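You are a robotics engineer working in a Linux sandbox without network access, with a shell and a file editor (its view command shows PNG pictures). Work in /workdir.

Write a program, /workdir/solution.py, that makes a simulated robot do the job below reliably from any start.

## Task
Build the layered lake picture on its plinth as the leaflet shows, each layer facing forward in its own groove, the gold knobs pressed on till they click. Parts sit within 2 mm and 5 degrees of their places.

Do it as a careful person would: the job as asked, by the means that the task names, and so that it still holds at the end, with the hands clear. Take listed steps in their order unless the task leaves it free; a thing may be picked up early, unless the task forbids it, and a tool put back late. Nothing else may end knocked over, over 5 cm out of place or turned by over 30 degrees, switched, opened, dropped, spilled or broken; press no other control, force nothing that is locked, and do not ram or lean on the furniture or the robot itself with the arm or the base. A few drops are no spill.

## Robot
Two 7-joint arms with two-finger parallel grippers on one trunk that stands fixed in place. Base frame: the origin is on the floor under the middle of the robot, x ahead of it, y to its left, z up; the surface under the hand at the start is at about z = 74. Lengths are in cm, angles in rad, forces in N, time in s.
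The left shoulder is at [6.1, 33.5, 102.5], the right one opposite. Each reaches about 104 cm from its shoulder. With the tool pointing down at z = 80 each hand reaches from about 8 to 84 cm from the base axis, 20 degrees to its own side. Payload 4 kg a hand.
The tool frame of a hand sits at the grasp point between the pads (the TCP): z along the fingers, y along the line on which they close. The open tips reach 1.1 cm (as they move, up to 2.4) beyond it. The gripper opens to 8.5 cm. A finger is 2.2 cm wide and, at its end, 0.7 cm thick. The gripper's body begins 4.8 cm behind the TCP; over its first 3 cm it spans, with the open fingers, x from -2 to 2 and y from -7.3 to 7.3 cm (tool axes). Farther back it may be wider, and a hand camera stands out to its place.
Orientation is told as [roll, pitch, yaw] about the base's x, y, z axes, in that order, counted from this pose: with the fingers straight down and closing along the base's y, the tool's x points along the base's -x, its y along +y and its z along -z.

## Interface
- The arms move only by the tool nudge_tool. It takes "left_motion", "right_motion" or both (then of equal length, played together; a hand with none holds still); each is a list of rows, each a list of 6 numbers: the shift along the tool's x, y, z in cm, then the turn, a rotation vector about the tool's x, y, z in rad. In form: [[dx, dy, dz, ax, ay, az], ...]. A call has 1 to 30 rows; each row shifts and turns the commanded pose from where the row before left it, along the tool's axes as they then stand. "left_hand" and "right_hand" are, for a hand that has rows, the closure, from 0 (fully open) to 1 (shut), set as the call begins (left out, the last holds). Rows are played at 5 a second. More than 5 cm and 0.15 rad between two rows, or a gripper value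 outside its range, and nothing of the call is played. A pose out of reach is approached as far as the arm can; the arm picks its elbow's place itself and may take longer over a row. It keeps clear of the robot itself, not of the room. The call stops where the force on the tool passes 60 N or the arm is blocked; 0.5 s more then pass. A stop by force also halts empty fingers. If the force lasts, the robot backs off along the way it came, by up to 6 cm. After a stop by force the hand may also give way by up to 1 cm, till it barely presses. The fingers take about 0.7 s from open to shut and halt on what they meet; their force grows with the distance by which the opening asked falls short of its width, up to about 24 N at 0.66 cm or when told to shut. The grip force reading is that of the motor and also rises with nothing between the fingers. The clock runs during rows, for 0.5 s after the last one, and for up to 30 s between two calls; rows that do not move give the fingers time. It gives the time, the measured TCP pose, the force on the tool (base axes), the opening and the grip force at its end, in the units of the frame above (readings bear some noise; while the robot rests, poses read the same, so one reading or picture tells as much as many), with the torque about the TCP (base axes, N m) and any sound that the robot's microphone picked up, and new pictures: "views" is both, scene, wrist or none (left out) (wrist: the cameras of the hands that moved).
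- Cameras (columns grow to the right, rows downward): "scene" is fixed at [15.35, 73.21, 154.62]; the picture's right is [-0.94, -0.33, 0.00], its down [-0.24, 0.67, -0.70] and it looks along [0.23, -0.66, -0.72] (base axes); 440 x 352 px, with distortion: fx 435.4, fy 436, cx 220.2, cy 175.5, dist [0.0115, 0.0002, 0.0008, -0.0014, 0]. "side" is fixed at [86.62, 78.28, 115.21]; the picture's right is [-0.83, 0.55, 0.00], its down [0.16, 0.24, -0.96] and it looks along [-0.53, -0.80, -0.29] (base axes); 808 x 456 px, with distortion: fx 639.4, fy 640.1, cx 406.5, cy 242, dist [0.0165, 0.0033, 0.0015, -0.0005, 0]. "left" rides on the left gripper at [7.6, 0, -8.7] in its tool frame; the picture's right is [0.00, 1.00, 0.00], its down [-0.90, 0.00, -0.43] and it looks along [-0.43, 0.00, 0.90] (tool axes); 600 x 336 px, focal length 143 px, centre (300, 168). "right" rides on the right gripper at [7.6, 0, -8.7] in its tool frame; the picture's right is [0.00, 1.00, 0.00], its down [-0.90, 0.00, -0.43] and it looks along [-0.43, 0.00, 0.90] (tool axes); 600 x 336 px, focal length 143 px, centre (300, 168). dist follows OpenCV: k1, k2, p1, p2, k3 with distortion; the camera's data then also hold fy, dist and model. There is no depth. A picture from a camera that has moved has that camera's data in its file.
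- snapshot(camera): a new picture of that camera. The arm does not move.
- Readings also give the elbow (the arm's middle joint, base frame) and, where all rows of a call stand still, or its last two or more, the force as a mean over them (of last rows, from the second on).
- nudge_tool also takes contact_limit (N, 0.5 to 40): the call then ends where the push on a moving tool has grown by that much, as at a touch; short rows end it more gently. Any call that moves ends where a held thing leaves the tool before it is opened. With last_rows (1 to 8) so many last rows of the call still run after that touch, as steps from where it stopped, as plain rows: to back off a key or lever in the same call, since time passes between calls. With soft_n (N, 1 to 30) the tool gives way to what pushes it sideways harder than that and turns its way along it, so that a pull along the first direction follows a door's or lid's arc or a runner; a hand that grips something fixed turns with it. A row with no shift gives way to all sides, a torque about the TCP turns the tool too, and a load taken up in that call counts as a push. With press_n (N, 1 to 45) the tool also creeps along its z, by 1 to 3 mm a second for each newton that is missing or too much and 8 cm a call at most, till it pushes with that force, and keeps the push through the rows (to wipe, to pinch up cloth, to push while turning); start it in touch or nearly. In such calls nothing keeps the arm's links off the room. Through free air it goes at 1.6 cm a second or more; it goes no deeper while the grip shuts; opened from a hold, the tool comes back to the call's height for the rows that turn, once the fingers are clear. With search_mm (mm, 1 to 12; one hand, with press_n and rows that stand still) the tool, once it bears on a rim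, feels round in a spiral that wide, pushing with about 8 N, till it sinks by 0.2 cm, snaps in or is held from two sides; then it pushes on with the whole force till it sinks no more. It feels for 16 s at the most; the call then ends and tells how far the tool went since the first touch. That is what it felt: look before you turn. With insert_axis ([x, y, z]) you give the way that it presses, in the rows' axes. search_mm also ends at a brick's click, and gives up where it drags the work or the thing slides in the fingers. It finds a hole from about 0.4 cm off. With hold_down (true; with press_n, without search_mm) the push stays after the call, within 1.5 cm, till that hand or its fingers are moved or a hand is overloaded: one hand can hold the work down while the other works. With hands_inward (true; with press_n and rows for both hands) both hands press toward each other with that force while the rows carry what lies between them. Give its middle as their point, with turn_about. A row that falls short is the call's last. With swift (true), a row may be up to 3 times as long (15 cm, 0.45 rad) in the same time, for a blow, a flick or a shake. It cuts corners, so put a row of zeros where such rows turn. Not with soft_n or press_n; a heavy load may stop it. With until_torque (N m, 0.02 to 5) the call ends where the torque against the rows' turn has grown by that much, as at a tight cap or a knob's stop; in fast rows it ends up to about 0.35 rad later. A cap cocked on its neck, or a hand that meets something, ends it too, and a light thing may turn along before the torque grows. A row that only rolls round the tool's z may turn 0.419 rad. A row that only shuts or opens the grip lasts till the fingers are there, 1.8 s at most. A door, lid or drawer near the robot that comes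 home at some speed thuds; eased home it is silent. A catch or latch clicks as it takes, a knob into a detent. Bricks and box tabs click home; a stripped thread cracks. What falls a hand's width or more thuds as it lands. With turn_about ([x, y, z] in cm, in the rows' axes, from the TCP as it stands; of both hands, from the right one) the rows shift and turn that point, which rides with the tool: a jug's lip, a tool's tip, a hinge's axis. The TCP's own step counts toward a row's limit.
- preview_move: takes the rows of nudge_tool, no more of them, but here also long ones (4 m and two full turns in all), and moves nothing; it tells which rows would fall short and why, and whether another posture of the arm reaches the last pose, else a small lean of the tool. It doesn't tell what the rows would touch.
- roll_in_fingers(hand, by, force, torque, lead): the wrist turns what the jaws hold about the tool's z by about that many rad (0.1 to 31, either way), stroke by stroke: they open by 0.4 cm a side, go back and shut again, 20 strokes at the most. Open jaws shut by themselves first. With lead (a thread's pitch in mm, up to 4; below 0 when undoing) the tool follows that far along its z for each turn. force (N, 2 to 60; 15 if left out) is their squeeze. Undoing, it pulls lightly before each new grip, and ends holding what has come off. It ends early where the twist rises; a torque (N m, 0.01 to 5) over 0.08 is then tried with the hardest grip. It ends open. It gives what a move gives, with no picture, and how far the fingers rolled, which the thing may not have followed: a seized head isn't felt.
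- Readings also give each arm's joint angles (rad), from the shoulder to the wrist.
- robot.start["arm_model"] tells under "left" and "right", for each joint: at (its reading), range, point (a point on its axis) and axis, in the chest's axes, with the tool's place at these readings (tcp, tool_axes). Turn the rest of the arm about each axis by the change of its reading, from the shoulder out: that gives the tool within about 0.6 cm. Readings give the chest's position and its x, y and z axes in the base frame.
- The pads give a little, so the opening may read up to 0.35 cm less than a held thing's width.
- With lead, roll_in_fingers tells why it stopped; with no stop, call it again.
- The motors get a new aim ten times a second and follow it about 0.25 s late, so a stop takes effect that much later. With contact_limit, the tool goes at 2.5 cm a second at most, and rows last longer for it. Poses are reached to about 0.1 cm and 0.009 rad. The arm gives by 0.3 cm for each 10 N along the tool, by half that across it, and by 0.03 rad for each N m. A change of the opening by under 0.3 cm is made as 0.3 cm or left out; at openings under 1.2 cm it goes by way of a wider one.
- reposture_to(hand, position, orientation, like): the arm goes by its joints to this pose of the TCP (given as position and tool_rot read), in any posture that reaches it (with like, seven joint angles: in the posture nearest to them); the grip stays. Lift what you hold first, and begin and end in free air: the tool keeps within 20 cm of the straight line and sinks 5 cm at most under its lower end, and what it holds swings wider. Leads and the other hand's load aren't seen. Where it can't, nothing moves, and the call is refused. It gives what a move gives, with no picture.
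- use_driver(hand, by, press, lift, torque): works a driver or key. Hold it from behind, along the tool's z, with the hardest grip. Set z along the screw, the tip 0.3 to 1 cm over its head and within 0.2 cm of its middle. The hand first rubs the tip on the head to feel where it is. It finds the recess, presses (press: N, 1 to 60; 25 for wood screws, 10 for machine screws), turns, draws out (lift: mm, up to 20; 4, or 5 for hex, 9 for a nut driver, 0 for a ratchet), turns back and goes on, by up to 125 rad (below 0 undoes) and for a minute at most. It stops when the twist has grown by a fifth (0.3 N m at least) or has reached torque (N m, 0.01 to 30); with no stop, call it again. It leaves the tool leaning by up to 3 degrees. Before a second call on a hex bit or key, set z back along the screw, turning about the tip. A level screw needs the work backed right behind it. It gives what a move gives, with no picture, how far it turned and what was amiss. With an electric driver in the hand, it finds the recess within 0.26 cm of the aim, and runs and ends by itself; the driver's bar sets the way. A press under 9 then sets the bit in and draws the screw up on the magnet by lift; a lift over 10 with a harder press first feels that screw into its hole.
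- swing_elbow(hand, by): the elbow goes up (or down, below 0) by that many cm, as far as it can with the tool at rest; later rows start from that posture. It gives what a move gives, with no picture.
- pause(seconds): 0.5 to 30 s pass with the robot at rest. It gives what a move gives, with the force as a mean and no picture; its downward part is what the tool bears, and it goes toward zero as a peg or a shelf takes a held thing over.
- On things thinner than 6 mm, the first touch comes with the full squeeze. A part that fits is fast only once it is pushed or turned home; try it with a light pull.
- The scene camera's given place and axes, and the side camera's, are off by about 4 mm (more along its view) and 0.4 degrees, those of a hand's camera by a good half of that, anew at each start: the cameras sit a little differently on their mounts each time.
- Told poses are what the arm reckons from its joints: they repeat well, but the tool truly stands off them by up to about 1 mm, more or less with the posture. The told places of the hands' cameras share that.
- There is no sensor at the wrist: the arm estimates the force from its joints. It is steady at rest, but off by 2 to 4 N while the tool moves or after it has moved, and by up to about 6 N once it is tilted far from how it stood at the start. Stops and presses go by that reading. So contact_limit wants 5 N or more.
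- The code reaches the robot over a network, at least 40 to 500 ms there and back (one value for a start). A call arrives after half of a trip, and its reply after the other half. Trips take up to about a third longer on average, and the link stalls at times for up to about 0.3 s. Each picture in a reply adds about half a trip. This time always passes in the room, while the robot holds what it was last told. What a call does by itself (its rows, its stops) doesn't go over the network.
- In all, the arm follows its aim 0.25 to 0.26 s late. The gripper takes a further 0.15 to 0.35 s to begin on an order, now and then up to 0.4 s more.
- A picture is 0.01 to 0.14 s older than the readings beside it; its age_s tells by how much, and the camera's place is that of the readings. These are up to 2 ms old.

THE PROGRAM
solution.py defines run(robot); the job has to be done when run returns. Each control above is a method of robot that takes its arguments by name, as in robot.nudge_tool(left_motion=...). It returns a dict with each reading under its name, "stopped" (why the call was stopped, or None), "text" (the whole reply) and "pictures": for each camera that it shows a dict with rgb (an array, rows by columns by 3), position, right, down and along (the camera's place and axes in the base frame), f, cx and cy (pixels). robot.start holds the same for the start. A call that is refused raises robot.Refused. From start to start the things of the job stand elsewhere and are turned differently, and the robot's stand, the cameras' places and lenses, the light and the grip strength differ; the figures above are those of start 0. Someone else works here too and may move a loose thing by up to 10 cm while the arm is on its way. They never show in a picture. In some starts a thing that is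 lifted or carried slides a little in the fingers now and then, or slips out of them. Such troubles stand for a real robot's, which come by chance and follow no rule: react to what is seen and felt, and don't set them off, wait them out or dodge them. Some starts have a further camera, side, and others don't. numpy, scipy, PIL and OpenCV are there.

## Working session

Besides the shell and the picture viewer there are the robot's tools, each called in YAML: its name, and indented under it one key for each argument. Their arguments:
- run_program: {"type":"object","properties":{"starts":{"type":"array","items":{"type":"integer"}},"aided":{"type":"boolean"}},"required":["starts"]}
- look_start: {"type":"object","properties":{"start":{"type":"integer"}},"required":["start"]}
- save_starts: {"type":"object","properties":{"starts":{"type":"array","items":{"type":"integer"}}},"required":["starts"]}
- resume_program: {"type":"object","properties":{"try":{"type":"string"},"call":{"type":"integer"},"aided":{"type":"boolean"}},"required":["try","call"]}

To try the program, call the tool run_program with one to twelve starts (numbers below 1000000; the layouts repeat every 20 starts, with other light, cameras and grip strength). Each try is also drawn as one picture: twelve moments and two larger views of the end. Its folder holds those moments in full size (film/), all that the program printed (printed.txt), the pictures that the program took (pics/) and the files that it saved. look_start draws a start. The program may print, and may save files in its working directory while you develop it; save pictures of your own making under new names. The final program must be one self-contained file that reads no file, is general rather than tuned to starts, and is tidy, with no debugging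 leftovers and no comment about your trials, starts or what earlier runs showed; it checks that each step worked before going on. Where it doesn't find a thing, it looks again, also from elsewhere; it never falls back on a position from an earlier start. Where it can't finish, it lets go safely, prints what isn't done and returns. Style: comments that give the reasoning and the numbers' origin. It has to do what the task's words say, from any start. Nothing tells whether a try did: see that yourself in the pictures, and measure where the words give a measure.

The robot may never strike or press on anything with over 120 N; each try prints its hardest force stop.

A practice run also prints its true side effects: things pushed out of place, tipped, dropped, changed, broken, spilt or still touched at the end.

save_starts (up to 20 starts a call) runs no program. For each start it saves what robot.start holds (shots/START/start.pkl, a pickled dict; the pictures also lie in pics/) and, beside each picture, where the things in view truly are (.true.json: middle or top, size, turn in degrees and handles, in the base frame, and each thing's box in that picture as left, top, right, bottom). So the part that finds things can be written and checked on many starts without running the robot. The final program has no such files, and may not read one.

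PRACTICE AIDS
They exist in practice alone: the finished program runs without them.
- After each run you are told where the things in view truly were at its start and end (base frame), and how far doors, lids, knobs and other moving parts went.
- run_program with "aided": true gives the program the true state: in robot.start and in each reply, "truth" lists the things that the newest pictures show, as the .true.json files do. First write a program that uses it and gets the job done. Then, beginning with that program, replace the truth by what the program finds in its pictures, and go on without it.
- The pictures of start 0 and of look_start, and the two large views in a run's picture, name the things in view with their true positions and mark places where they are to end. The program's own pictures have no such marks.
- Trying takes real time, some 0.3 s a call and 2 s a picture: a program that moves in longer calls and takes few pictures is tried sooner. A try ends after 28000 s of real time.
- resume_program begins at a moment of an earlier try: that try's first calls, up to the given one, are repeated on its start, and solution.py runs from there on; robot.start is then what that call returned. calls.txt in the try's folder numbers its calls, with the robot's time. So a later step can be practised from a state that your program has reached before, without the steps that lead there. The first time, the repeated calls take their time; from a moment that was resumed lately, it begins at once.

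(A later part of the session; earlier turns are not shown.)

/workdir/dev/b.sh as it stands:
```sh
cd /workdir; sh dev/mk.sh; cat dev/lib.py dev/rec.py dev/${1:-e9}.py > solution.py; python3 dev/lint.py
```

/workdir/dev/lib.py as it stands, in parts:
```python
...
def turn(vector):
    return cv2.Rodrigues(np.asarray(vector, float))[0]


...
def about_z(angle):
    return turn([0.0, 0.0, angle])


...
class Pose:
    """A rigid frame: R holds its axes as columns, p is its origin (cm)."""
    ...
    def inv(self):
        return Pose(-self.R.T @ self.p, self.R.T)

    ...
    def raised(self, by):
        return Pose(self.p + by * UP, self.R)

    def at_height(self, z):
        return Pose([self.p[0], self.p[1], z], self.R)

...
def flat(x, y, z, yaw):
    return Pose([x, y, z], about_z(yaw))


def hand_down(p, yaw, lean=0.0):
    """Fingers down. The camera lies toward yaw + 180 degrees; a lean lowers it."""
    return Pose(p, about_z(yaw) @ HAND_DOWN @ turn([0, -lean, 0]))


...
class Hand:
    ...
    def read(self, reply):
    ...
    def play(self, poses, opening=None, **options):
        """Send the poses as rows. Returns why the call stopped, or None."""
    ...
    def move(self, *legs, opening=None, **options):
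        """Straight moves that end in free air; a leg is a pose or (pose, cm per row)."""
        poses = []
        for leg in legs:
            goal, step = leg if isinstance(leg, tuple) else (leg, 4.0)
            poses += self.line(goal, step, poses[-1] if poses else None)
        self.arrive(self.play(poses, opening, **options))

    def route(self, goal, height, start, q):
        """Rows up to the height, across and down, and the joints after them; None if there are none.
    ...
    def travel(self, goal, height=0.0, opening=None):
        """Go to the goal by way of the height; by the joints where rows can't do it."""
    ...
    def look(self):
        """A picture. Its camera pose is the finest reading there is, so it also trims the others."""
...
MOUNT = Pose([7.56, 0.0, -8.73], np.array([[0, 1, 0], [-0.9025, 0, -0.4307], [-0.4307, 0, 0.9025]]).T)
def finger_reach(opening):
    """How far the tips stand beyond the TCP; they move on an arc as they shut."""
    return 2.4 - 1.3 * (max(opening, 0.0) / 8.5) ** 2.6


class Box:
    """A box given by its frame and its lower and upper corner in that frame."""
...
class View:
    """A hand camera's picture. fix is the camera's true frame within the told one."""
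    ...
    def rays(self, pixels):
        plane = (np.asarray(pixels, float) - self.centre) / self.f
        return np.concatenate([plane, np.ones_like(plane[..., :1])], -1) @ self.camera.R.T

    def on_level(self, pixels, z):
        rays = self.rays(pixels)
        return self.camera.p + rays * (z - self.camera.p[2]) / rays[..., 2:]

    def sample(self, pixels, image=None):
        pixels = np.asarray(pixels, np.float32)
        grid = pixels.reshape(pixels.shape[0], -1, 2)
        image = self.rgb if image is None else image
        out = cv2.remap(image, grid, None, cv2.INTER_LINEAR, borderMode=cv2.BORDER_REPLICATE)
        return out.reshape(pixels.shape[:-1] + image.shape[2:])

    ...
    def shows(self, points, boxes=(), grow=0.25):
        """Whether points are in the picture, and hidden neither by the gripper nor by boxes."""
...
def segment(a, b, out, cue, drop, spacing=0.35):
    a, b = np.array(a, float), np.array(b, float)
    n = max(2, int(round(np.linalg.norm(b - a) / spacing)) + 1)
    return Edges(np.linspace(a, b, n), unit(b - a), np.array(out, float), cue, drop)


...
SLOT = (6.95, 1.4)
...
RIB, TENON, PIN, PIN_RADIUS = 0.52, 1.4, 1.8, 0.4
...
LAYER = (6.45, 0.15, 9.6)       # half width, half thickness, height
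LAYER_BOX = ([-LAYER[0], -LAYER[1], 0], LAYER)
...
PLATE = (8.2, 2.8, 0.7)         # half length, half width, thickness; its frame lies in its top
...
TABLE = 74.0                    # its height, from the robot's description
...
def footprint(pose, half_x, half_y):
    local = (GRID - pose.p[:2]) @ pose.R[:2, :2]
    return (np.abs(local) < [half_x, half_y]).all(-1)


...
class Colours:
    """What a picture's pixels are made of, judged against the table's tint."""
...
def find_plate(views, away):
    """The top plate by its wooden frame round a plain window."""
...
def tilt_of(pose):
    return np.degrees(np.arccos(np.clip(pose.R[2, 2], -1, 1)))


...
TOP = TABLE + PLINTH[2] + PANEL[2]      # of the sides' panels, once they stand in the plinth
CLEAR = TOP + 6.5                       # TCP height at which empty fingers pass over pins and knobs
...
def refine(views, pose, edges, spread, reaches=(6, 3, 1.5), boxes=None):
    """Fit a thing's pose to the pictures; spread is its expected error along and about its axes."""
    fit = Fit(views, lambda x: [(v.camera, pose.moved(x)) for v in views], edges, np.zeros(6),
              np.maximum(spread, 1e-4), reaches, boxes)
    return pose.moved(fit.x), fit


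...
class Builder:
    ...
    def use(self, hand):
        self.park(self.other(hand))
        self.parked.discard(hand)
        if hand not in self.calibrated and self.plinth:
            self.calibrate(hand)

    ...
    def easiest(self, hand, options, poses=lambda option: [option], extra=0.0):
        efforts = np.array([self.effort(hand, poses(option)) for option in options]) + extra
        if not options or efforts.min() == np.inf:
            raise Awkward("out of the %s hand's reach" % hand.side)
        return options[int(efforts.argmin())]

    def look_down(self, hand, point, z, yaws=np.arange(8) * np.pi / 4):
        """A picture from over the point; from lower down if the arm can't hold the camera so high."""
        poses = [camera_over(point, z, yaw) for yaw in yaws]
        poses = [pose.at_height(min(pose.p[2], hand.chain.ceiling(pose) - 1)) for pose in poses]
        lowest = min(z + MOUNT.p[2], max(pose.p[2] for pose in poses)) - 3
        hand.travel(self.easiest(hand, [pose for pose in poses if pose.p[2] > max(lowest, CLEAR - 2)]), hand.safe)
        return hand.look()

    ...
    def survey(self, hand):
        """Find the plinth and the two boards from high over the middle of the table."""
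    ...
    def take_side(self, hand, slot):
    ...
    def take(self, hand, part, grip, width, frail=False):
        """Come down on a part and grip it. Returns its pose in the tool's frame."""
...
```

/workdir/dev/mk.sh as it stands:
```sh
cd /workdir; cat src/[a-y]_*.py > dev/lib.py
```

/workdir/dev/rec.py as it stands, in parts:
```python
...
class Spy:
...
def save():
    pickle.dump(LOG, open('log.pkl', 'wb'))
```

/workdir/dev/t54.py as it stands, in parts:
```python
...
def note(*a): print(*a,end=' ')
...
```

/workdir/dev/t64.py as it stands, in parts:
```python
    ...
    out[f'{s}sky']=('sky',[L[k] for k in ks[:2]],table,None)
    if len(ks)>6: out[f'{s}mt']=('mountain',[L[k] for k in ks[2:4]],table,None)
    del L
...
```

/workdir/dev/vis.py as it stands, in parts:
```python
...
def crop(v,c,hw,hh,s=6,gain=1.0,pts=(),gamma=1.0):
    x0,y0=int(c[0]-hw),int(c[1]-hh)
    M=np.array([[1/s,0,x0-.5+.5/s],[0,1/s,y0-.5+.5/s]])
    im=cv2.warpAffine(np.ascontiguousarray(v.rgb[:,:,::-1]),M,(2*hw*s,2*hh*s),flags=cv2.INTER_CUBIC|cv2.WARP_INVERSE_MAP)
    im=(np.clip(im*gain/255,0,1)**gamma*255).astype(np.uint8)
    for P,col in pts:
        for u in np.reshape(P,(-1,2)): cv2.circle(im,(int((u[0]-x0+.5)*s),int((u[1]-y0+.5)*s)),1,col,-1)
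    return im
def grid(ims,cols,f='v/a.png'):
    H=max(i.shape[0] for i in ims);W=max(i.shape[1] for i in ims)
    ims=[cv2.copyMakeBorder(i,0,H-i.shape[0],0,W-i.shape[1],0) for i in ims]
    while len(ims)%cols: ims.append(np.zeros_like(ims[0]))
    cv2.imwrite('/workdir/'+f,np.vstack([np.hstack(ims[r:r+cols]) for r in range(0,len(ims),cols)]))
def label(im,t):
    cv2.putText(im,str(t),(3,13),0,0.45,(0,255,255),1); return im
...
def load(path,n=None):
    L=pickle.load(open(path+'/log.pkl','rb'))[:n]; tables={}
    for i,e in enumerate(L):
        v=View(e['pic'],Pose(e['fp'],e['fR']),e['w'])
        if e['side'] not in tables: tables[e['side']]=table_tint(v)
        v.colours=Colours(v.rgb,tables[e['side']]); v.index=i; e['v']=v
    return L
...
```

View /workdir/v/a.png

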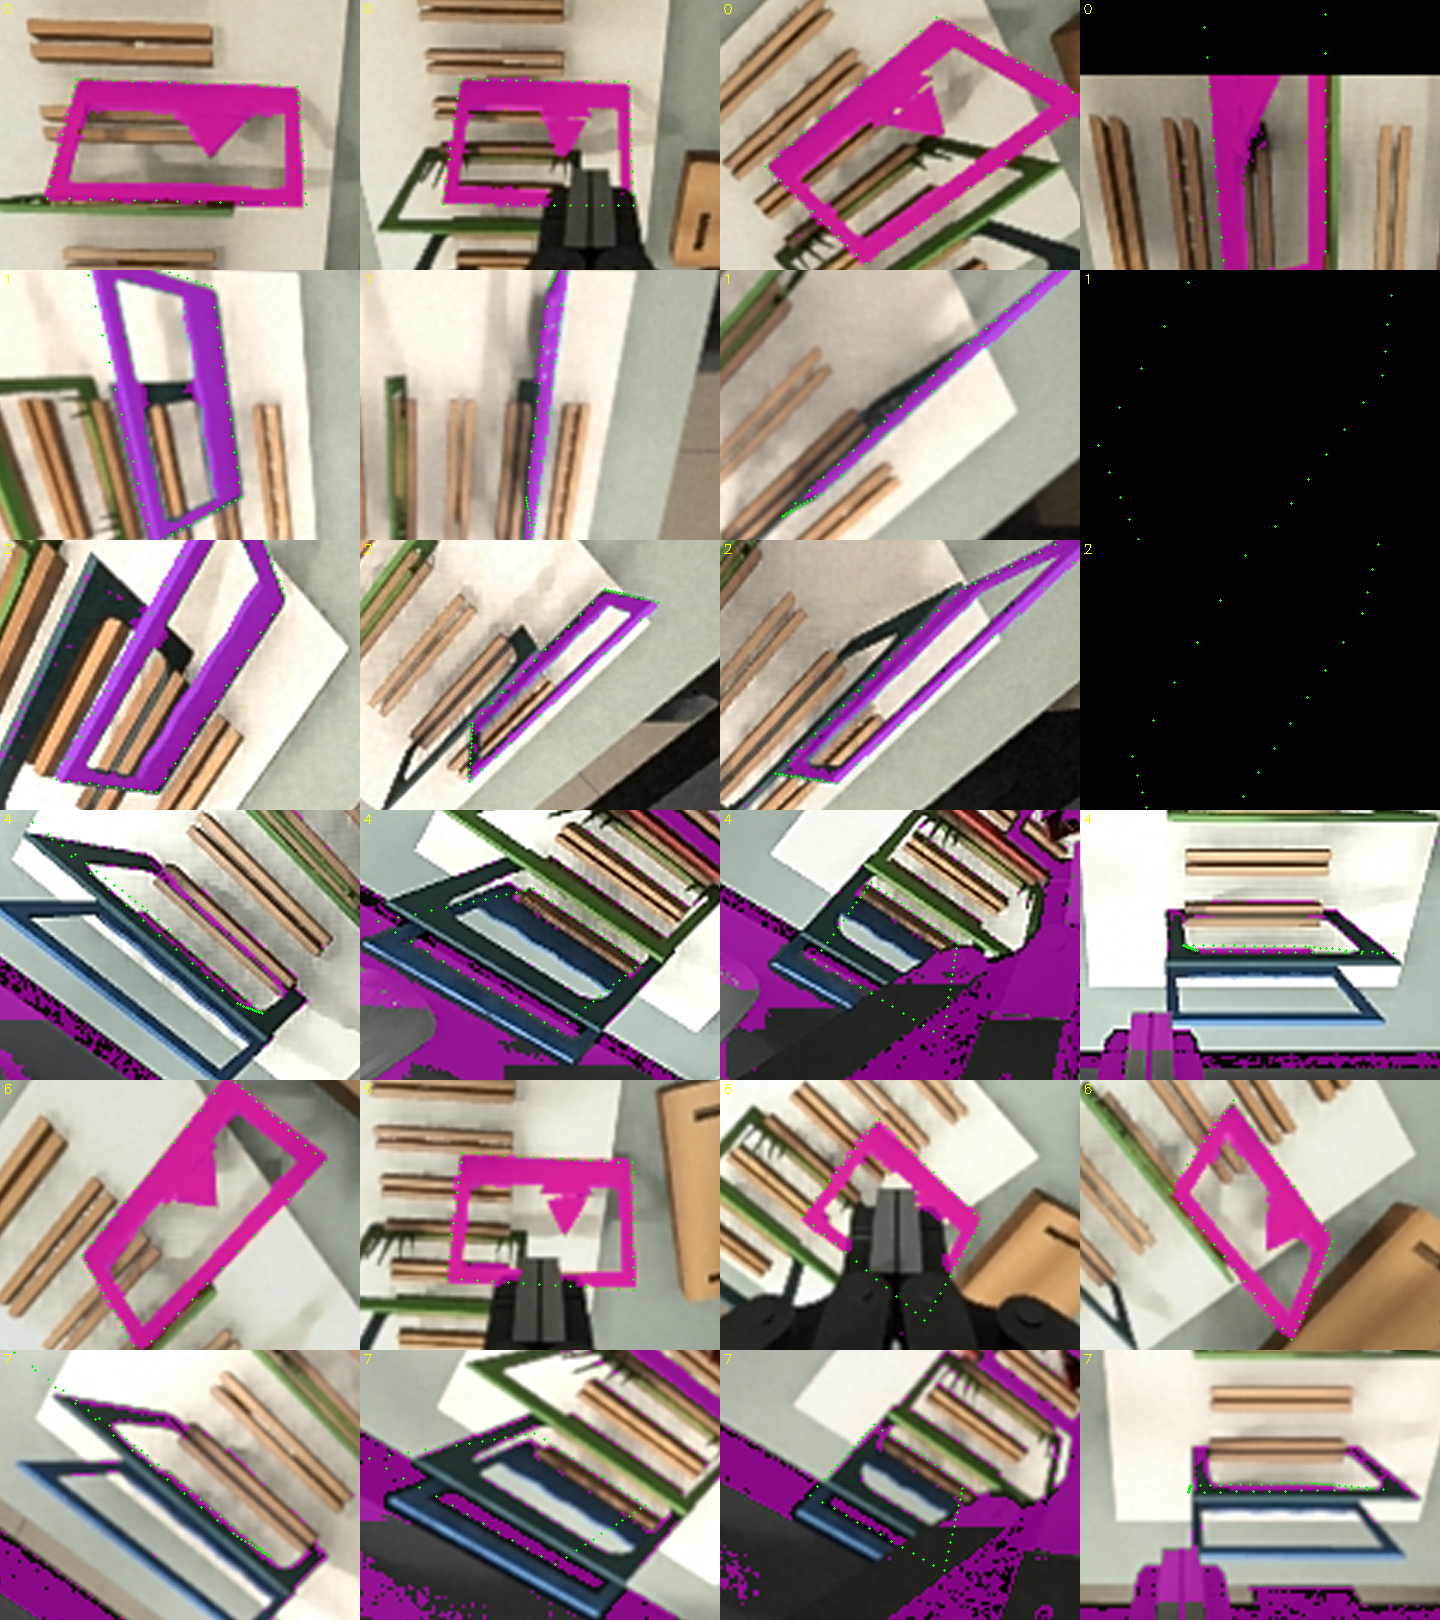

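```bash
cd /workdir; cat > dev/fall.py <<'E'
HUES = {"sky": (-90, -53), "mountain": (45, 90), "pines": None, "lake": (120, 153), "boat": (-25, 5), "reeds": (-140, -100), "window": (153, 195)}
BAND = {"sky": 9.6, "mountain": 4.8, "pines": 3.9, "lake": 3.4, "boat": 2.0, "reeds": 1.7, "window": 1.1}
def layer_mask(colours, name):
    if HUES[name]:
        low, high = HUES[name]
        return ((colours.hue - low) % 360 < high - low) & (colours.strength > 0.27)
    lit = ndimage.grey_closing(colours.light, 35)
    return (colours.strength < 0.2) & (colours.light < np.minimum(lit - 0.35, -0.3))

def rectangle(x, low, high, n=6):
    corners = np.array([[-x, 0, low], [x, 0, low], [x, 0, high], [-x, 0, high]])
    return np.concatenate([np.linspace(a, b, n, endpoint=False) for a, b in zip(corners, np.roll(corners, -1, 0))])

def layer_points(name):
    w, _, h = LAYER
    xs = np.linspace(-4, 4, 5)
    inner = np.r_[rectangle(w - 0.4, 0.4, h - 0.4), [[x, 0, BAND[name] - 0.5] for x in xs]]
    outer = np.r_[rectangle(w + 0.4, -0.4, h + 0.4), [[x, 0, h - 1.6] for x in xs if name != "sky"] or np.zeros((0,3))]
    return inner, outer

def stain(view, mask, boxes):
    pixels = np.indices(mask.shape)[::-1].reshape(2, -1).T
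    known = (view.shows(view.on_level(pixels, TABLE), boxes, 0.3) & (view.rays(pixels)[:, 2] < -0.2)).reshape(mask.shape)
    mask = ndimage.binary_opening(mask & known, np.ones((2, 2)))
    blobs, _ = ndimage.label(mask)
    mask &= np.bincount(blobs.ravel())[blobs] > 40
    away = ndimage.distance_transform_edt(~mask) - ndimage.distance_transform_edt(mask)
    return np.float32(np.where(known, away, np.nan))

def search_pose(views, maps, inner, outer, centre):
    rng=np.random.default_rng(0)
    middle = (inner.min(0) + inner.max(0)) / 2
    points = np.float32(np.r_[inner, outer] - middle)
    def cost(p, R, cap):
        world = points @ np.float32(R).transpose(0, 2, 1) + np.float32(p)[:, None]
        total = np.maximum(TABLE - 0.6 - world[..., 2].min(1), 0)
        for view, away in zip(views, maps):
            d = view.sample(view.pixels(world), away) * (np.linalg.norm(p - view.camera.p, axis=1) / view.f)[:, None]
            c = np.c_[np.clip(d[:, :len(inner)] + 0.2, 0, cap) / cap, np.clip(0.2 - d[:, len(inner):], 0, 0.4) / 0.4 * 0.6]
            total = total + np.nan_to_num(c, nan=0.35).mean(1) / len(views)
        return total
    n = 20000
    angles = rng.uniform(-np.pi, np.pi, (n, 3)) * [1, 0.55, 0.5]
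    angles[:, 2] *= rng.random(n) < 0.3
    R = Rotation.from_euler("ZXY", angles).as_matrix()
    p = np.r_[centre[:2], 0] + rng.uniform([-18, -18, 0], [18, 18, 0], (n, 3))
    p[:, 2] = TABLE + rng.exponential(2.0, n) - (R[:, 2] @ points.T).min(1)
    for size in 2.5 * 0.8 ** np.arange(16):
        c = cost(p, R, max(1.5 * size, 0.6))
        best = np.argsort(c)[:200]
        p, R = np.repeat(p[best], 15, 0), np.repeat(R[best], 15, 0)
        step = rng.normal(size=(len(p), 6)) * size * rng.uniform(0, 1, (len(p), 1)); step[::15] = 0
        p = p + step[:, :3]
        R = R @ Rotation.from_rotvec(step[:, 3:] / 5).as_matrix()
        R[1::15] = R[1::15] @ np.diag([1, -1, -1])
    return Pose(p[0] - R[0] @ middle, R[0]), c.min()

def box_outline(view, pose, low, high, cue, drop):
    eye, edges = pose.inv(view.camera.p), []
    ends = np.array([low, high], float)
    for k in range(3):
        i, j = (k + 1) % 3, (k + 2) % 3
        for a in (0, 1):
            for b in (0, 1):
                faces = [(2 * a - 1) * (eye[i] - ends[a, i]) > 0, (2 * b - 1) * (eye[j] - ends[b, j]) > 0]
                if faces[0] != faces[1] and ends[1, k] - ends[0, k] > 2:
                    line = ends + np.outer([0.3, -0.3], np.eye(3)[k])
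                    line[:, i], line[:, j] = ends[a, i], ends[b, j]
                    out = (2 * a - 1) * np.eye(3)[i] + (2 * b - 1) * np.eye(3)[j]
                    edges.append(segment(*line, out, cue, drop, 0.5))
    return edges
E
cat > dev/t65.py <<'E'
exec(open('/workdir/dev/vis.py').read()); exec(open('/workdir/dev/fall.py').read())
D=pickle.load(open('dev/drops.pkl','rb')); ims=[]
for key in sys.argv[1:] or D:
    name,E,table,st=D[key]; views=[]
    for e in E:
        v=View(e['pic'],Pose(e['fp'],e['fR']),e['w']); v.colours=Colours(v.rgb,table); views.append(v)
    t=[t for e in E for t in e['truth'] if t['name'].startswith(name)]
    if not t or t[0]['centre'][2]<70: continue
    t=t[0]; t0=time.time()
    S=D[''.join(c for c in key if c.isdigit())][3] if key[:2]!='18' else D['8'][3]; bx=S['board']['p'][0]
    boxes=[Box(Pose([bx+16,S['plinth']['p'][1],TABLE],turn([0,.5,0])),[0,-32,0],[30,32,32]),Box(Pose([bx-21,0,TABLE]),[-200,-200,-1],[0,200,0.5])]
    maps=[stain(v,layer_mask(v.colours,name),boxes) for v in views]
    pose,c=search_pose(views,maps,*layer_points(name),np.mean([v.camera.p for v in views],0))
    def say(pose): return 'err %s tilt %.0f/%d yaw %.0f'%(pose([0,0,4.8])-t['centre'],tilt_of(pose),t['tilt'],(np.degrees(pose.yaw)-t['yaw']+90)%180-90)
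    p2,fit=refine(views,pose,lambda v,p: box_outline(v,p,*LAYER_BOX,any_change,0.15),[.3]*3+[.06]*3,(3,2,1.5))
    print(key,name,len(views),'%.1fs cost %.2f'%(time.time()-t0,c),say(pose),'|',say(p2),'%.2f'%fit.share)
    if len(sys.argv)>1:
        for v,m in list(zip(views,maps))[:4]:
            v.rgb=v.rgb.copy(); v.rgb[m<0]=v.rgb[m<0]*0.5+[127,0,127]; v.rgb[np.isnan(m)]*=[0.5,1,1]
            ims.append(label(crop(v,v.pixels(np.array(t['centre'])),80,60,2,pts=[(v.pixels(p2(rectangle(6.45,0,9.6,12))),(0,255,0))]),key))
if ims: grid(ims[:24],4)
E
python3 dev/t65.py
```

```text
0 boat 4 2.0s cost 0.06 err [ 0.    0.15 -0.07] tilt 43/41 yaw 0 | err [-0.02  0.05 -0.21] tilt 41/41 yaw 0 0.98
0sky sky 2 1.1s cost 0.01 err [-0.01  0.01 -0.22] tilt 86/90 yaw -1 | err [-0.04 -0.01 -0.17] tilt 91/90 yaw -0 1.00
0mt mountain 2 0.9s cost 0.08 err [-0.21  0.03 -0.24] tilt 90/90 yaw 1 | err [-0.08  0.07 -0.19] tilt 90/90 yaw -0 1.00
1 lake 4 1.8s cost 0.20 err [ 0.12 -0.1   0.23] tilt 8/8 yaw 0 | err [0.15 0.16 0.43] tilt 9/8 yaw -0 0.81
1mt mountain 2 0.9s cost 0.06 err [ 0.06 -0.06 -0.01] tilt 0/0 yaw 0 | err [0.06 0.12 0.07] tilt 1/0 yaw 0 0.82
2 lake 4 2.0s cost 0.15 err [-0.07 -0.15  0.05] tilt 0/0 yaw 1 | err [-0.08 -0.08 -0.04] tilt 1/0 yaw 0 0.65
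2sky sky 2 1.0s cost 0.01 err [ 0.01  0.04 -0.26] tilt 90/90 yaw 1 | err [-0.05 -0.1  -0.1 ] tilt 89/90 yaw 0 0.99
2mt mountain 2 1.0s cost 0.04 err [-0.13 -0.2  -0.03] tilt 1/0 yaw 0 | err [-0.07 -0.11 -0.07] tilt 0/0 yaw 0 0.87
4 pines 4 2.1s cost 0.16 err [-0.14 -0.09  0.12] tilt 18/18 yaw 1 | err [-0.09  0.04 -0.08] tilt 18/18 yaw 0 0.80
4sky sky 2 0.9s cost 0.00 err [-0.02 -0.12 -0.09] tilt 87/90 yaw -1 | err [-0.01 -0.07 -0.  ] tilt 89/90 yaw -1 1.00
4mt mountain 2 1.2s cost 0.00 err [ 0.01 -0.04 -0.28] tilt 92/90 yaw -1 | err [-0.02 -0.06 -0.36] tilt 90/90 yaw -0 1.00
6 boat 4 2.4s cost 0.08 err [-0.14  0.11 -0.07] tilt 46/45 yaw -0 | err [-0.14  0.13 -0.16] tilt 44/45 yaw -0 0.99
6sky sky 2 1.2s cost 0.20 err [ 1.57 -1.26  4.98] tilt 87/0 yaw 74 | err [ 1.89 -1.37  5.36] tilt 88/0 yaw 78 0.61
6mt mountain 2 1.3s cost 0.17 err [-0.21  0.28  0.08] tilt 1/0 yaw -1 | err [-0.12  0.03 -0.02] tilt 1/0 yaw -0 0.90
7 pines 4 2.8s cost 0.10 err [-0.16  0.14  0.1 ] tilt 22/23 yaw 1 | err [-0.12  0.19 -0.19] tilt 22/23 yaw 0 0.94
7sky sky 2 1.3s cost 0.07 err [-0.11  0.25 -0.28] tilt 90/90 yaw 0 | err [-0.07  0.19 -0.13] tilt 89/90 yaw -0 1.00
7mt mountain 2 1.4s cost 0.02 err [-0.01  0.03 -0.15] tilt 90/88 yaw 1 | err [-0.11  0.16 -0.12] tilt 88/88 yaw -0 0.99
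8 boat 4 2.6s cost 0.04 err [ 0.    0.17 -0.15] tilt 60/58 yaw -0 | err [-0.07  0.06 -0.18] tilt 59/58 yaw -0 0.94
8sky sky 2 1.6s cost 0.11 err [-0.02  0.1  -0.03] tilt 85/90 yaw -1 | err [-0.07  0.08 -0.01] tilt 91/90 yaw -0 1.00
8mt mountain 2 1.2s cost 0.02 err [-0.06  0.21 -0.25] tilt 93/90 yaw 0 | err [-0.03  0.15 -0.02] tilt 90/90 yaw 0 1.00
10 reeds 4 2.7s cost 0.04 err [-0.25  0.08  0.17] tilt 95/94 yaw -0 | err [-0.13 -0.06 -0.11] tilt 94/94 yaw 0 0.93
10sky sky 2 1.0s cost 0.00 err [-0.22 -0.06 -0.18] tilt 89/90 yaw 1 | err [-0.16 -0.09 -0.11] tilt 89/90 yaw -0 1.00
10mt mountain 2 1.3s cost 0.00 err [-0.02 -0.05 -0.1 ] tilt 90/90 yaw 1 | err [-0.15 -0.03 -0.09] tilt 90/90 yaw 1 1.00
13 boat 4 2.2s cost 0.04 err [ 0.02  0.01 -0.31] tilt 60/58 yaw 0 | err [-0.07 -0.05  0.03] tilt 58/58 yaw 0 0.94
13sky sky 2 1.0s cost 0.08 err [-0.01 -0.07 -0.49] tilt 90/90 yaw -1 | err [-0.11  0.04 -0.16] tilt 89/90 yaw 0 1.00
13mt mountain 2 1.1s cost 0.03 err [ 0.09 -0.08  0.01] tilt 91/88 yaw -0 | err [-0.05  0.04 -0.03] tilt 88/88 yaw 0 1.00
15 reeds 4 2.1s cost 0.05 err [ 0.06  0.2  -0.33] tilt 96/97 yaw -1 | err [-0.01  0.04 -0.23] tilt 96/97 yaw -0 0.93
15sky sky 2 1.0s cost 0.00 err [ 0.03  0.   -0.29] tilt 93/90 yaw 1 | err [-0.03  0.03 -0.11] tilt 89/90 yaw 0 1.00
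15mt mountain 2 1.2s cost 0.03 err [ 0.1   0.13 -0.09] tilt 95/88 yaw 0 | err [ 0.05  0.06 -0.16] tilt 88/88 yaw 0 1.00
18sky sky 2 1.2s cost 0.10 err [-0.36  0.07 -0.2 ] tilt 87/90 yaw 1 | err [-0.14  0.13 -0.1 ] tilt 90/90 yaw 1 1.00
30 mountain 4 2.1s cost 0.16 err [-0.09  0.05 -0.03] tilt 19/18 yaw 1 | err [-0.09  0.06 -0.16] tilt 18/18 yaw 1 0.85
30sky sky 2 1.0s cost 0.02 err [-0.14  0.12 -0.2 ] tilt 93/90 yaw 1 | err [-0.12  0.   -0.05] tilt 89/90 yaw 0 1.00
```

```bash
cd /workdir; cat > dev/e15.py <<'E'

def run(robot):
    robot=Spy(robot); b=Builder(robot); rng=np.random.default_rng(); S={}
    def looks(h,p):
        for yaw in (0,np.pi/2):
            for s in (-1,1):
                try: b.look_down(h, p[:2]+about_z(yaw)[:2,1]*11*s, TOP+17,[yaw,yaw+np.pi])
                except Trouble as why: note('no look',why)
    def drop(h,name,goal,held,find):
        h.move((h.aim.raised(2),0.8))
        rows=h.route(goal,h.safe,h.aim,h.q); rows=rows[0] if rows else h.line(h.aim.at_height(h.safe))
        k=min(int(rng.integers(2,9)),len(rows)-1); h.play(rows[:k]); w=h.width
        h.play(rows[k:k+3],min(w+1.5,8)); h.origin=None; h.safe=CLEAR; h.grip(0); n=robot.n
        last=h.pose*held
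        S[name]=dict(name=name,n=n,last=last.__dict__,plinth=b.plinth.__dict__,board=b.board.__dict__,rack_board=b.rack_board.__dict__,
                 fix={x.side:x.fix.__dict__ for x in (b.left,b.right)},table={x.side:x.table for x in (b.left,b.right)},bias={x.side:x.bias for x in (b.left,b.right)})
        pickle.dump(S,open('state.pkl','wb'))
        looks(h,last.p)
        print('DROP',name,'row',k,'call',n,last.p.round(1),[(t['centre'],t['yaw'],t['tilt']) for t in robot.truth if find in t['name']])
    try:
        b.use(b.right); b.survey(b.right); b.use(b.left); h=b.right; b.use(h)
        view = b.look_down(h, b.board.p, TOP + 24)
        plate, fit = find_plate([view], footprint(b.plinth, 10, 6.4)); plate = plate.at_height(TABLE + 2.3)
        grips = [hand_down([0, 0, finger_reach(2 * PLATE[1]) - PLATE[2] - 0.6], yaw) for yaw in (0, np.pi)]
        grip=b.easiest(h,grips,lambda g:[plate*g])
        h.travel(plate * grip * Pose([-MOUNT.p[0] + 1, 0, -10]), CLEAR, 6.9)
        plate, fit = refine([h.look()], plate, plate_edges, [0.5, 0.5, 0.3, 0, 0, 0.05])
        held = b.take(h, plate, grip, 2 * PLATE[1]); h.safe=CLEAR+1
        drop(h,'plate',b.easiest(h,[b.plinth*flat(0,0,16,a)*grip for a in (0,np.pi)]),held,'plate')
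        slot=flat(SLOT[0],SLOT[1],0,np.pi)
        held=b.take_side(h,slot); h.safe=CLEAR+9
        drop(h,'side',(b.plinth*slot*held.inv).raised(TENON+3.3),held,'side')
    except Exception:
        note(traceback.format_exc()[-900:]); print('CRASH')
    finally: save()
E
sh dev/b.sh e15
```

```text
never used: ['TRUTH', 'build', 'os', 'run']
unused in run {'fit'}
```

run_program:
  starts: [0,1,2,4,7,8,13,15]
  aided: true

```text
start 0: the program ran to its end; ended at 110 s after 62 calls; force stops 0; side effects: none; picture: runs/025_start0/film.png
truly, at the start (base frame, cm): picture plinth middle [31.8, 3.7, 75.2], turned 86.0 degrees; grooved frame side middle [46.5, -16.3, 81.5], turned -90.0 degrees; grooved frame side middle [46.5, -23.3, 81.5], turned -90.0 degrees; window mount middle [30.7, 27.7, 79.6], turned -92.0 degrees; reeds layer middle [38.2, 27.5, 79.6], turned -92.0 degrees; boat layer middle [45.8, 27.3, 79.6], turned -92.0 degrees; lake layer middle [26.9, 27.8, 79.6], turned -92.0 degrees; pines layer middle [49.6, 27.2, 79.6], turned -92.0 degrees; mountain layer middle [34.5, 27.6, 79.6], turned -92.0 degrees; sky layer middle [42.0, 27.4, 79.6], turned -92.0 degrees; open top plate middle [39.0, -31.3, 75.9], turned 0.0 degrees; pegged paper rose middle [27.6, -26.4, 76.1], turned -43.0 degrees; pegged paper rose middle [32.4, -9.2, 75.3], turned 166.0 degrees; gold knob middle [38.6, -25.0, 75.8], turned -116.0 degrees; gold knob middle [32.4, -25.3, 75.8], turned 178.0 degrees; picture layer board middle [38.2, 27.5, 75.0], turned -92.0 degrees
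truly, at the end (base frame, cm): picture plinth middle [31.8, 3.7, 75.2], turned 86.0 degrees; grooved frame side middle [48.0, 0.1, 74.7], turned -130.0 degrees; grooved frame side middle [46.5, -23.3, 81.5], turned -90.0 degrees; window mount middle [30.7, 27.7, 79.6], turned -92.0 degrees; reeds layer middle [38.2, 27.5, 79.6], turned -92.0 degrees; boat layer middle [45.8, 27.3, 79.6], turned -92.0 degrees; lake layer middle [26.9, 27.8, 79.6], turned -92.0 degrees; pines layer middle [49.6, 27.2, 79.6], turned -92.0 degrees; mountain layer middle [34.5, 27.6, 79.6], turned -92.0 degrees; sky layer middle [42.0, 27.4, 79.6], turned -92.0 degrees; open top plate middle [35.8, -14.9, 75.1], turned 41.0 degrees; pegged paper rose middle [27.6, -26.4, 76.1], turned -43.0 degrees; pegged paper rose middle [32.4, -9.2, 75.3], turned 166.0 degrees; gold knob middle [38.6, -25.0, 75.8], turned -116.0 degrees; gold knob middle [32.4, -25.3, 75.8], turned 178.0 degrees; picture frame board middle [39.0, -23.5, 75.2], turned -90.0 degrees
DROP plate row 7 call 32 [ 35.1 -12.2  93.1] [([35.8, -14.9, 75.1], 41.0, 0)]
DROP side row 7 call 54 [34.8  4.  92.5] [([48.0, 0.1, 74.7], -130.0, 90), ([46.5, -23.3, 81.5], -90.0, 0)]

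start 1: the program ran to its end; ended at 78 s after 45 calls; force stops 0; side effects: none; picture: runs/025_start1/film.png
truly, at the start (base frame, cm): picture plinth middle [55.5, 1.6, 75.2], turned 80.0 degrees; grooved frame side middle [61.5, -16.3, 81.5], turned -90.0 degrees; grooved frame side middle [61.5, -23.3, 81.5], turned -90.0 degrees; window mount middle [45.2, 28.3, 79.6], turned -92.0 degrees; reeds layer middle [52.8, 28.1, 79.6], turned -92.0 degrees; boat layer middle [60.4, 27.9, 79.6], turned -92.0 degrees; lake layer middle [41.4, 28.4, 79.6], turned -92.0 degrees; pines layer middle [64.2, 27.8, 79.6], turned -92.0 degrees; mountain layer middle [49.0, 28.2, 79.6], turned -92.0 degrees; sky layer middle [56.6, 28.0, 79.6], turned -92.0 degrees; open top plate middle [54.0, -31.3, 75.9], turned 0.0 degrees; pegged paper rose middle [46.0, -15.5, 76.1], turned -56.0 degrees; pegged paper rose middle [40.1, -28.7, 76.1], turned -170.0 degrees; gold knob middle [52.9, -11.4, 75.8], turned -52.0 degrees; gold knob middle [40.9, -20.1, 75.8], turned 16.0 degrees; picture layer board middle [52.8, 28.1, 75.0], turned -92.0 degrees
truly, at the end (base frame, cm): picture plinth middle [55.5, 1.6, 75.2], turned 80.0 degrees; grooved frame side middle [61.5, -15.7, 81.5], turned -90.0 degrees; grooved frame side middle [61.5, -23.3, 81.5], turned -90.0 degrees; window mount middle [45.2, 28.3, 79.6], turned -92.0 degrees; reeds layer middle [52.8, 28.1, 79.6], turned -92.0 degrees; boat layer middle [60.4, 27.9, 79.6], turned -92.0 degrees; lake layer middle [41.4, 28.4, 79.6], turned -92.0 degrees; pines layer middle [64.2, 27.8, 79.6], turned -92.0 degrees; mountain layer middle [49.0, 28.2, 79.6], turned -92.0 degrees; sky layer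 middle [56.6, 28.0, 79.6], turned -92.0 degrees; open top plate middle [55.2, -20.5, 77.5], turned 20.0 degrees; pegged paper rose middle [46.0, -15.5, 76.1], turned -56.0 degrees; pegged paper rose middle [40.1, -28.7, 76.1], turned -170.0 degrees; gold knob middle [52.9, -11.4, 75.8], turned -52.0 degrees; gold knob middle [40.9, -20.1, 75.8], turned 16.0 degrees; picture frame board middle [54.0, -23.5, 75.2], turned -90.0 degrees
DROP plate row 5 call 29 [ 54.6 -18.3  92.9] [([55.2, -20.5, 77.5], 20.0, 113)]
CRASH

start 2: the program ran to its end; ended at 104 s after 60 calls; force stops 0; side effects: none; picture: runs/025_start2/film.png
truly, at the start (base frame, cm): picture plinth middle [39.2, 2.7, 75.2], turned 52.0 degrees; grooved frame side middle [51.5, -16.3, 81.5], turned -90.0 degrees; grooved frame side middle [51.5, -23.3, 81.5], turned -90.0 degrees; window mount middle [34.7, 27.9, 79.6], turned -88.0 degrees; reeds layer middle [42.3, 28.2, 79.6], turned -88.0 degrees; boat layer middle [49.9, 28.5, 79.6], turned -88.0 degrees; lake layer middle [30.9, 27.8, 79.6], turned -88.0 degrees; pines layer middle [53.7, 28.7, 79.6], turned -88.0 degrees; mountain layer middle [38.5, 28.1, 79.6], turned -88.0 degrees; sky layer middle [46.1, 28.4, 79.6], turned -88.0 degrees; open top plate middle [44.0, -31.3, 75.9], turned 0.0 degrees; pegged paper rose middle [32.3, -30.6, 76.1], turned 161.0 degrees; pegged paper rose middle [40.3, -16.8, 76.4], turned 44.0 degrees; gold knob middle [27.4, -25.5, 74.9], turned -102.0 degrees; gold knob middle [36.2, -9.6, 74.9], turned 178.0 degrees; picture frame board middle [44.0, -23.5, 75.2], turned -90.0 degrees
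truly, at the end (base frame, cm): picture plinth middle [39.2, 2.7, 75.2], turned 52.0 degrees; grooved frame side middle [45.7, -12.3, 75.5], turned -139.0 degrees; grooved frame side middle [51.5, -23.3, 81.5], turned -90.0 degrees; window mount middle [34.7, 27.9, 79.6], turned -88.0 degrees; reeds layer middle [42.3, 28.2, 79.6], turned -88.0 degrees; boat layer middle [49.9, 28.5, 79.6], turned -88.0 degrees; lake layer middle [30.9, 27.8, 79.6], turned -88.0 degrees; pines layer middle [53.7, 28.7, 79.6], turned -88.0 degrees; mountain layer middle [38.5, 28.1, 79.6], turned -88.0 degrees; sky layer middle [46.1, 28.4, 79.6], turned -88.0 degrees; open top plate middle [45.0, -30.1, 75.8], turned 2.0 degrees; pegged paper rose middle [32.3, -30.6, 76.1], turned 161.0 degrees; pegged paper rose middle [40.3, -16.8, 76.4], turned 44.0 degrees; gold knob middle [27.4, -25.5, 74.9], turned -102.0 degrees; gold knob middle [36.2, -9.6, 74.9], turned 178.0 degrees; picture layer board middle [42.3, 28.2, 75.0], turned -88.0 degrees
DROP plate row 4 call 30 [ 42.4 -20.   93. ] [([45.0, -30.1, 75.8], 2.0, 172)]
DROP side row 5 call 52 [46.3 -1.6 92.4] [([45.7, -12.3, 75.5], -139.0, 90), ([51.5, -23.3, 81.5], -90.0, 0)]

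start 4: the program ran to its end; ended at 99 s after 59 calls; force stops 0; side effects: none; picture: runs/025_start4/film.png
truly, at the start (base frame, cm): picture plinth middle [42.7, -3.2, 75.2], turned 119.0 degrees; grooved frame side middle [46.5, -22.0, 81.5], turned -91.0 degrees; grooved frame side middle [46.4, -29.0, 81.5], turned -91.0 degrees; window mount middle [31.4, 23.5, 79.6], turned -90.0 degrees; reeds layer middle [39.0, 23.5, 79.6], turned -90.0 degrees; boat layer middle [46.6, 23.5, 79.6], turned -90.0 degrees; lake layer middle [27.6, 23.5, 79.6], turned -90.0 degrees; pines layer middle [50.4, 23.5, 79.6], turned -90.0 degrees; mountain layer middle [35.2, 23.5, 79.6], turned -90.0 degrees; sky layer middle [42.8, 23.5, 79.6], turned -90.0 degrees; open top plate middle [38.8, -36.9, 75.9], turned -1.0 degrees; pegged paper rose middle [30.1, -19.9, 76.4], turned -35.0 degrees; pegged paper rose middle [40.1, -23.4, 76.1], turned 178.0 degrees; gold knob middle [26.5, -30.8, 75.8], turned 90.0 degrees; gold knob middle [29.0, -10.8, 75.0], turned 160.0 degrees; lake picture leaflet middle [67.5, -10.8, 87.3], turned -82.0 degrees
truly, at the end (base frame, cm): picture plinth middle [42.7, -3.2, 75.2], turned 119.0 degrees; grooved frame side middle [44.7, -18.2, 77.7], turned -104.0 degrees; grooved frame side middle [46.4, -29.0, 81.5], turned -90.0 degrees; window mount middle [31.4, 23.5, 79.6], turned -90.0 degrees; reeds layer middle [39.0, 23.5, 79.6], turned -90.0 degrees; boat layer middle [46.6, 23.5, 79.6], turned -90.0 degrees; lake layer middle [27.6, 23.5, 79.6], turned -90.0 degrees; pines layer middle [50.4, 23.5, 79.6], turned -90.0 degrees; mountain layer middle [35.2, 23.5, 79.6], turned -90.0 degrees; sky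 layer middle [42.8, 23.5, 79.6], turned -90.0 degrees; open top plate middle [41.5, -25.9, 77.8], turned 32.0 degrees; pegged paper rose middle [30.1, -19.8, 76.4], turned -35.0 degrees; pegged paper rose middle [40.1, -23.4, 76.1], turned 176.0 degrees; gold knob middle [26.5, -30.8, 75.8], turned 90.0 degrees; gold knob middle [29.0, -10.8, 75.0], turned 160.0 degrees; picture layer board middle [39.0, 23.5, 75.0], turned -90.0 degrees
DROP plate row 7 call 29 [ 40.4 -23.4  93. ] [([39.8, -27.2, 80.9], 32.0, 45)]
DROP side row 6 call 51 [40.5 -4.5 92.4] [([44.7, -18.2, 77.7], -104.0, 81), ([46.4, -29.0, 81.5], -90.0, 0)]

start 7: the program ran to its end; ended at 114 s after 60 calls; force stops 0; side effects: none; picture: runs/025_start7/film.png
truly, at the start (base frame, cm): picture plinth middle [42.9, -12.7, 75.2], turned 57.0 degrees; grooved frame side middle [51.9, -31.2, 81.5], turned -89.0 degrees; grooved frame side middle [52.0, -38.2, 81.5], turned -89.0 degrees; window mount middle [36.4, 13.5, 79.6], turned -90.0 degrees; reeds layer middle [44.0, 13.5, 79.6], turned -90.0 degrees; boat layer middle [51.6, 13.5, 79.6], turned -90.0 degrees; lake layer middle [32.6, 13.5, 79.6], turned -90.0 degrees; pines layer middle [55.4, 13.5, 79.6], turned -90.0 degrees; mountain layer middle [40.2, 13.5, 79.6], turned -90.0 degrees; sky layer middle [47.8, 13.5, 79.6], turned -90.0 degrees; open top plate middle [44.7, -46.4, 75.9], turned 1.0 degrees; pegged paper rose middle [35.3, -36.0, 76.1], turned -10.0 degrees; pegged paper rose middle [59.0, -21.7, 75.3], turned 18.0 degrees; gold knob middle [32.7, -44.8, 75.8], turned 143.0 degrees; gold knob middle [45.6, -26.6, 75.8], turned 178.0 degrees; picture layer board middle [44.0, 13.5, 75.0],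 turned -90.0 degrees
truly, at the end (base frame, cm): picture plinth middle [42.9, -12.7, 75.2], turned 57.0 degrees; grooved frame side middle [58.5, -23.8, 77.0], turned -105.0 degrees; grooved frame side middle [52.0, -38.2, 81.5], turned -89.0 degrees; window mount middle [36.4, 13.5, 79.6], turned -90.0 degrees; reeds layer middle [44.0, 13.5, 79.6], turned -90.0 degrees; boat layer middle [51.6, 13.5, 79.6], turned -90.0 degrees; lake layer middle [32.6, 13.5, 79.6], turned -90.0 degrees; pines layer middle [55.4, 13.5, 79.6], turned -90.0 degrees; mountain layer middle [40.2, 13.5, 79.6], turned -90.0 degrees; sky layer middle [47.8, 13.5, 79.6], turned -90.0 degrees; open top plate middle [44.5, -46.4, 75.9], turned 1.0 degrees; pegged paper rose middle [35.3, -36.0, 76.1], turned -10.0 degrees; pegged paper rose middle [53.3, -1.1, 75.3], turned -71.0 degrees; gold knob middle [32.7, -44.8, 75.8], turned 143.0 degrees; gold knob middle [45.6, -26.6, 75.8], turned 178.0 degrees; picture layer board middle [44.0, 13.5, 75.0], turned -90.0 degrees
DROP plate row 2 call 30 [ 44.3 -42.7  93. ] [([44.5, -46.4, 75.9], 1.0, 0)]
DROP side row 5 call 52 [ 48.2 -16.8  92.4] [([58.5, -23.8, 77.0], -105.0, 90), ([52.0, -38.2, 81.5], -89.0, 0)]

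start 8: the program ran to its end; ended at 107 s after 59 calls; force stops 0; side effects: none; picture: runs/025_start8/film.png
truly, at the start (base frame, cm): picture plinth middle [52.0, -2.4, 75.2], turned -83.0 degrees; grooved frame side middle [56.5, -21.2, 81.5], turned -90.0 degrees; grooved frame side middle [56.5, -28.2, 81.5], turned -90.0 degrees; window mount middle [39.2, 23.5, 79.6], turned -88.0 degrees; reeds layer middle [46.8, 23.8, 79.6], turned -88.0 degrees; boat layer middle [54.4, 24.0, 79.6], turned -88.0 degrees; lake layer middle [35.4, 23.4, 79.6], turned -88.0 degrees; pines layer middle [58.2, 24.1, 79.6], turned -88.0 degrees; mountain layer middle [43.0, 23.7, 79.6], turned -88.0 degrees; sky layer middle [50.6, 23.9, 79.6], turned -88.0 degrees; open top plate middle [49.0, -36.3, 75.9], turned 0.0 degrees; pegged paper rose middle [47.8, -25.7, 76.1], turned 95.0 degrees; pegged paper rose middle [34.1, -21.6, 75.3], turned -17.0 degrees; gold knob middle [38.0, -10.4, 75.0], turned 126.0 degrees; gold knob middle [36.0, -35.5, 75.8], turned 106.0 degrees; picture layer board middle [46.8, 23.8, 75.0], turned -88.0 degrees
truly, at the end (base frame, cm): picture plinth middle [52.0, -2.4, 75.2], turned -83.0 degrees; grooved frame side middle [58.0, -9.5, 77.1], turned -57.0 degrees; grooved frame side middle [56.5, -28.2, 81.5], turned -90.0 degrees; window mount middle [39.2, 23.5, 79.6], turned -88.0 degrees; reeds layer middle [46.8, 23.8, 79.6], turned -88.0 degrees; boat layer middle [54.4, 24.0, 79.6], turned -88.0 degrees; lake layer middle [35.4, 23.4, 79.6], turned -88.0 degrees; pines layer middle [58.2, 24.1, 79.6], turned -88.0 degrees; mountain layer middle [43.0, 23.7, 79.6], turned -88.0 degrees; sky layer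 middle [50.6, 23.9, 79.6], turned -88.0 degrees; open top plate middle [48.8, -36.3, 75.9], turned 1.0 degrees; pegged paper rose middle [47.8, -25.7, 76.1], turned 95.0 degrees; pegged paper rose middle [34.1, -21.6, 75.3], turned -17.0 degrees; gold knob middle [38.0, -10.4, 75.0], turned 126.0 degrees; gold knob middle [36.0, -35.5, 75.8], turned 106.0 degrees; picture frame board middle [49.0, -28.5, 75.2], turned -90.0 degrees
DROP plate row 2 call 29 [ 49.2 -33.6  93. ] [([48.8, -36.3, 75.9], 1.0, 0)]
DROP side row 8 call 51 [ 55.8 -17.4  93. ] [([58.0, -9.5, 77.1], -57.0, 90), ([56.5, -28.2, 81.5], -90.0, 0)]

start 13: the program ran to its end; ended at 77 s after 43 calls; force stops 0; side effects: none; picture: runs/025_start13/film.png
truly, at the start (base frame, cm): picture plinth middle [43.8, 8.6, 75.2], turned -26.0 degrees; grooved frame side middle [46.9, -10.5, 81.5], turned -86.0 degrees; grooved frame side middle [47.3, -17.5, 81.5], turned -86.0 degrees; window mount middle [31.4, 33.5, 79.6], turned -90.0 degrees; reeds layer middle [39.0, 33.5, 79.6], turned -90.0 degrees; boat layer middle [46.6, 33.5, 79.6], turned -90.0 degrees; lake layer middle [27.6, 33.5, 79.6], turned -90.0 degrees; pines layer middle [50.4, 33.5, 79.6], turned -90.0 degrees; mountain layer middle [35.2, 33.5, 79.6], turned -90.0 degrees; sky layer middle [42.8, 33.5, 79.6], turned -90.0 degrees; open top plate middle [40.4, -26.0, 75.9], turned 4.0 degrees; pegged paper rose middle [24.6, -17.7, 74.8], turned -106.0 degrees; pegged paper rose middle [41.0, -19.3, 76.1], turned -12.0 degrees; gold knob middle [31.6, -16.5, 75.8], turned 115.0 degrees; gold knob middle [22.9, -6.1, 74.9], turned 84.0 degrees; picture layer board middle [39.0, 33.5, 75.0], turned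 -90.0 degrees
truly, at the end (base frame, cm): picture plinth middle [43.8, 8.6, 75.2], turned -26.0 degrees; grooved frame side middle [46.9, -10.5, 81.5], turned -86.0 degrees; grooved frame side middle [47.3, -17.5, 81.5], turned -86.0 degrees; window mount middle [31.4, 33.5, 79.6], turned -90.0 degrees; reeds layer middle [39.0, 33.5, 79.6], turned -90.0 degrees; boat layer middle [46.6, 33.5, 79.6], turned -90.0 degrees; lake layer middle [27.6, 33.5, 79.6], turned -90.0 degrees; pines layer middle [50.4, 33.5, 79.6], turned -90.0 degrees; mountain layer middle [35.2, 33.5, 79.6], turned -90.0 degrees; sky layer middle [42.8, 33.5, 79.6], turned -90.0 degrees; open top plate middle [40.6, -26.0, 75.9], turned 5.0 degrees; pegged paper rose middle [24.6, -17.8, 74.8], turned -107.0 degrees; pegged paper rose middle [41.0, -19.3, 76.1], turned -12.0 degrees; gold knob middle [31.6, -16.5, 75.8], turned 115.0 degrees; gold knob middle [22.9, -6.1, 74.9], turned 84.0 degrees; picture frame board middle [39.9, -18.2, 75.2], turned -86.0 degrees
DROP plate row 2 call 31 [ 40.3 -24.   93.1] [([40.6, -26.0, 75.9], 5.0, 0)]
CRASH

start 15: the program ran to its end; ended at 94 s after 44 calls; force stops 0; side effects: none; picture: runs/025_start15/film.png
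truly, at the start (base frame, cm): picture plinth middle [38.6, 9.6, 75.2], turned 9.0 degrees; grooved frame side middle [46.5, -11.2, 81.5], turned -90.0 degrees; grooved frame side middle [46.5, -18.2, 81.5], turned -90.0 degrees; window mount middle [30.8, 32.2, 79.6], turned -94.0 degrees; reeds layer middle [38.4, 31.7, 79.6], turned -94.0 degrees; boat layer middle [46.0, 31.2, 79.6], turned -94.0 degrees; lake layer middle [27.0, 32.5, 79.6], turned -94.0 degrees; pines layer middle [49.7, 30.9, 79.6], turned -94.0 degrees; mountain layer middle [34.6, 32.0, 79.6], turned -94.0 degrees; sky layer middle [42.2, 31.4, 79.6], turned -94.0 degrees; open top plate middle [39.0, -26.3, 75.9], turned 0.0 degrees; pegged paper rose middle [38.9, -4.7, 74.8], turned -22.0 degrees; pegged paper rose middle [47.1, -1.3, 75.3], turned -145.0 degrees; gold knob middle [22.6, -10.1, 74.9], turned 88.0 degrees; gold knob middle [28.5, -8.1, 75.8], turned -158.0 degrees; lake picture leaflet middle [68.5, 0.4, 87.3], turned -85.0 degrees
truly, at the end (base frame, cm): picture plinth middle [38.6, 9.6, 75.2], turned 9.0 degrees; grooved frame side middle [46.5, -11.2, 81.5], turned -90.0 degrees; grooved frame side middle [46.5, -18.2, 81.5], turned -90.0 degrees; window mount middle [30.8, 32.2, 79.6], turned -94.0 degrees; reeds layer middle [38.4, 31.7, 79.6], turned -94.0 degrees; boat layer middle [46.0, 31.2, 79.6], turned -94.0 degrees; lake layer middle [27.0, 32.5, 79.6], turned -94.0 degrees; pines layer middle [49.7, 30.9, 79.6], turned -94.0 degrees; mountain layer middle [34.6, 32.0, 79.6], turned -94.0 degrees; sky layer middle [42.2, 31.4, 79.6], turned -94.0 degrees; open top plate middle [38.0, -11.1, 81.1], turned -16.0 degrees; pegged paper rose middle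 [38.9, -4.7, 74.8], turned -22.0 degrees; pegged paper rose middle [47.1, -1.3, 75.3], turned -145.0 degrees; gold knob middle [22.6, -10.1, 74.9], turned 88.0 degrees; gold knob middle [28.5, -8.1, 75.8], turned -158.0 degrees; picture frame board middle [39.0, -18.5, 75.2], turned -90.0 degrees
DROP plate row 6 call 30 [38.8 -6.4 92.9] [([38.0, -11.1, 81.1], -16.0, 46)]
CRASH
```

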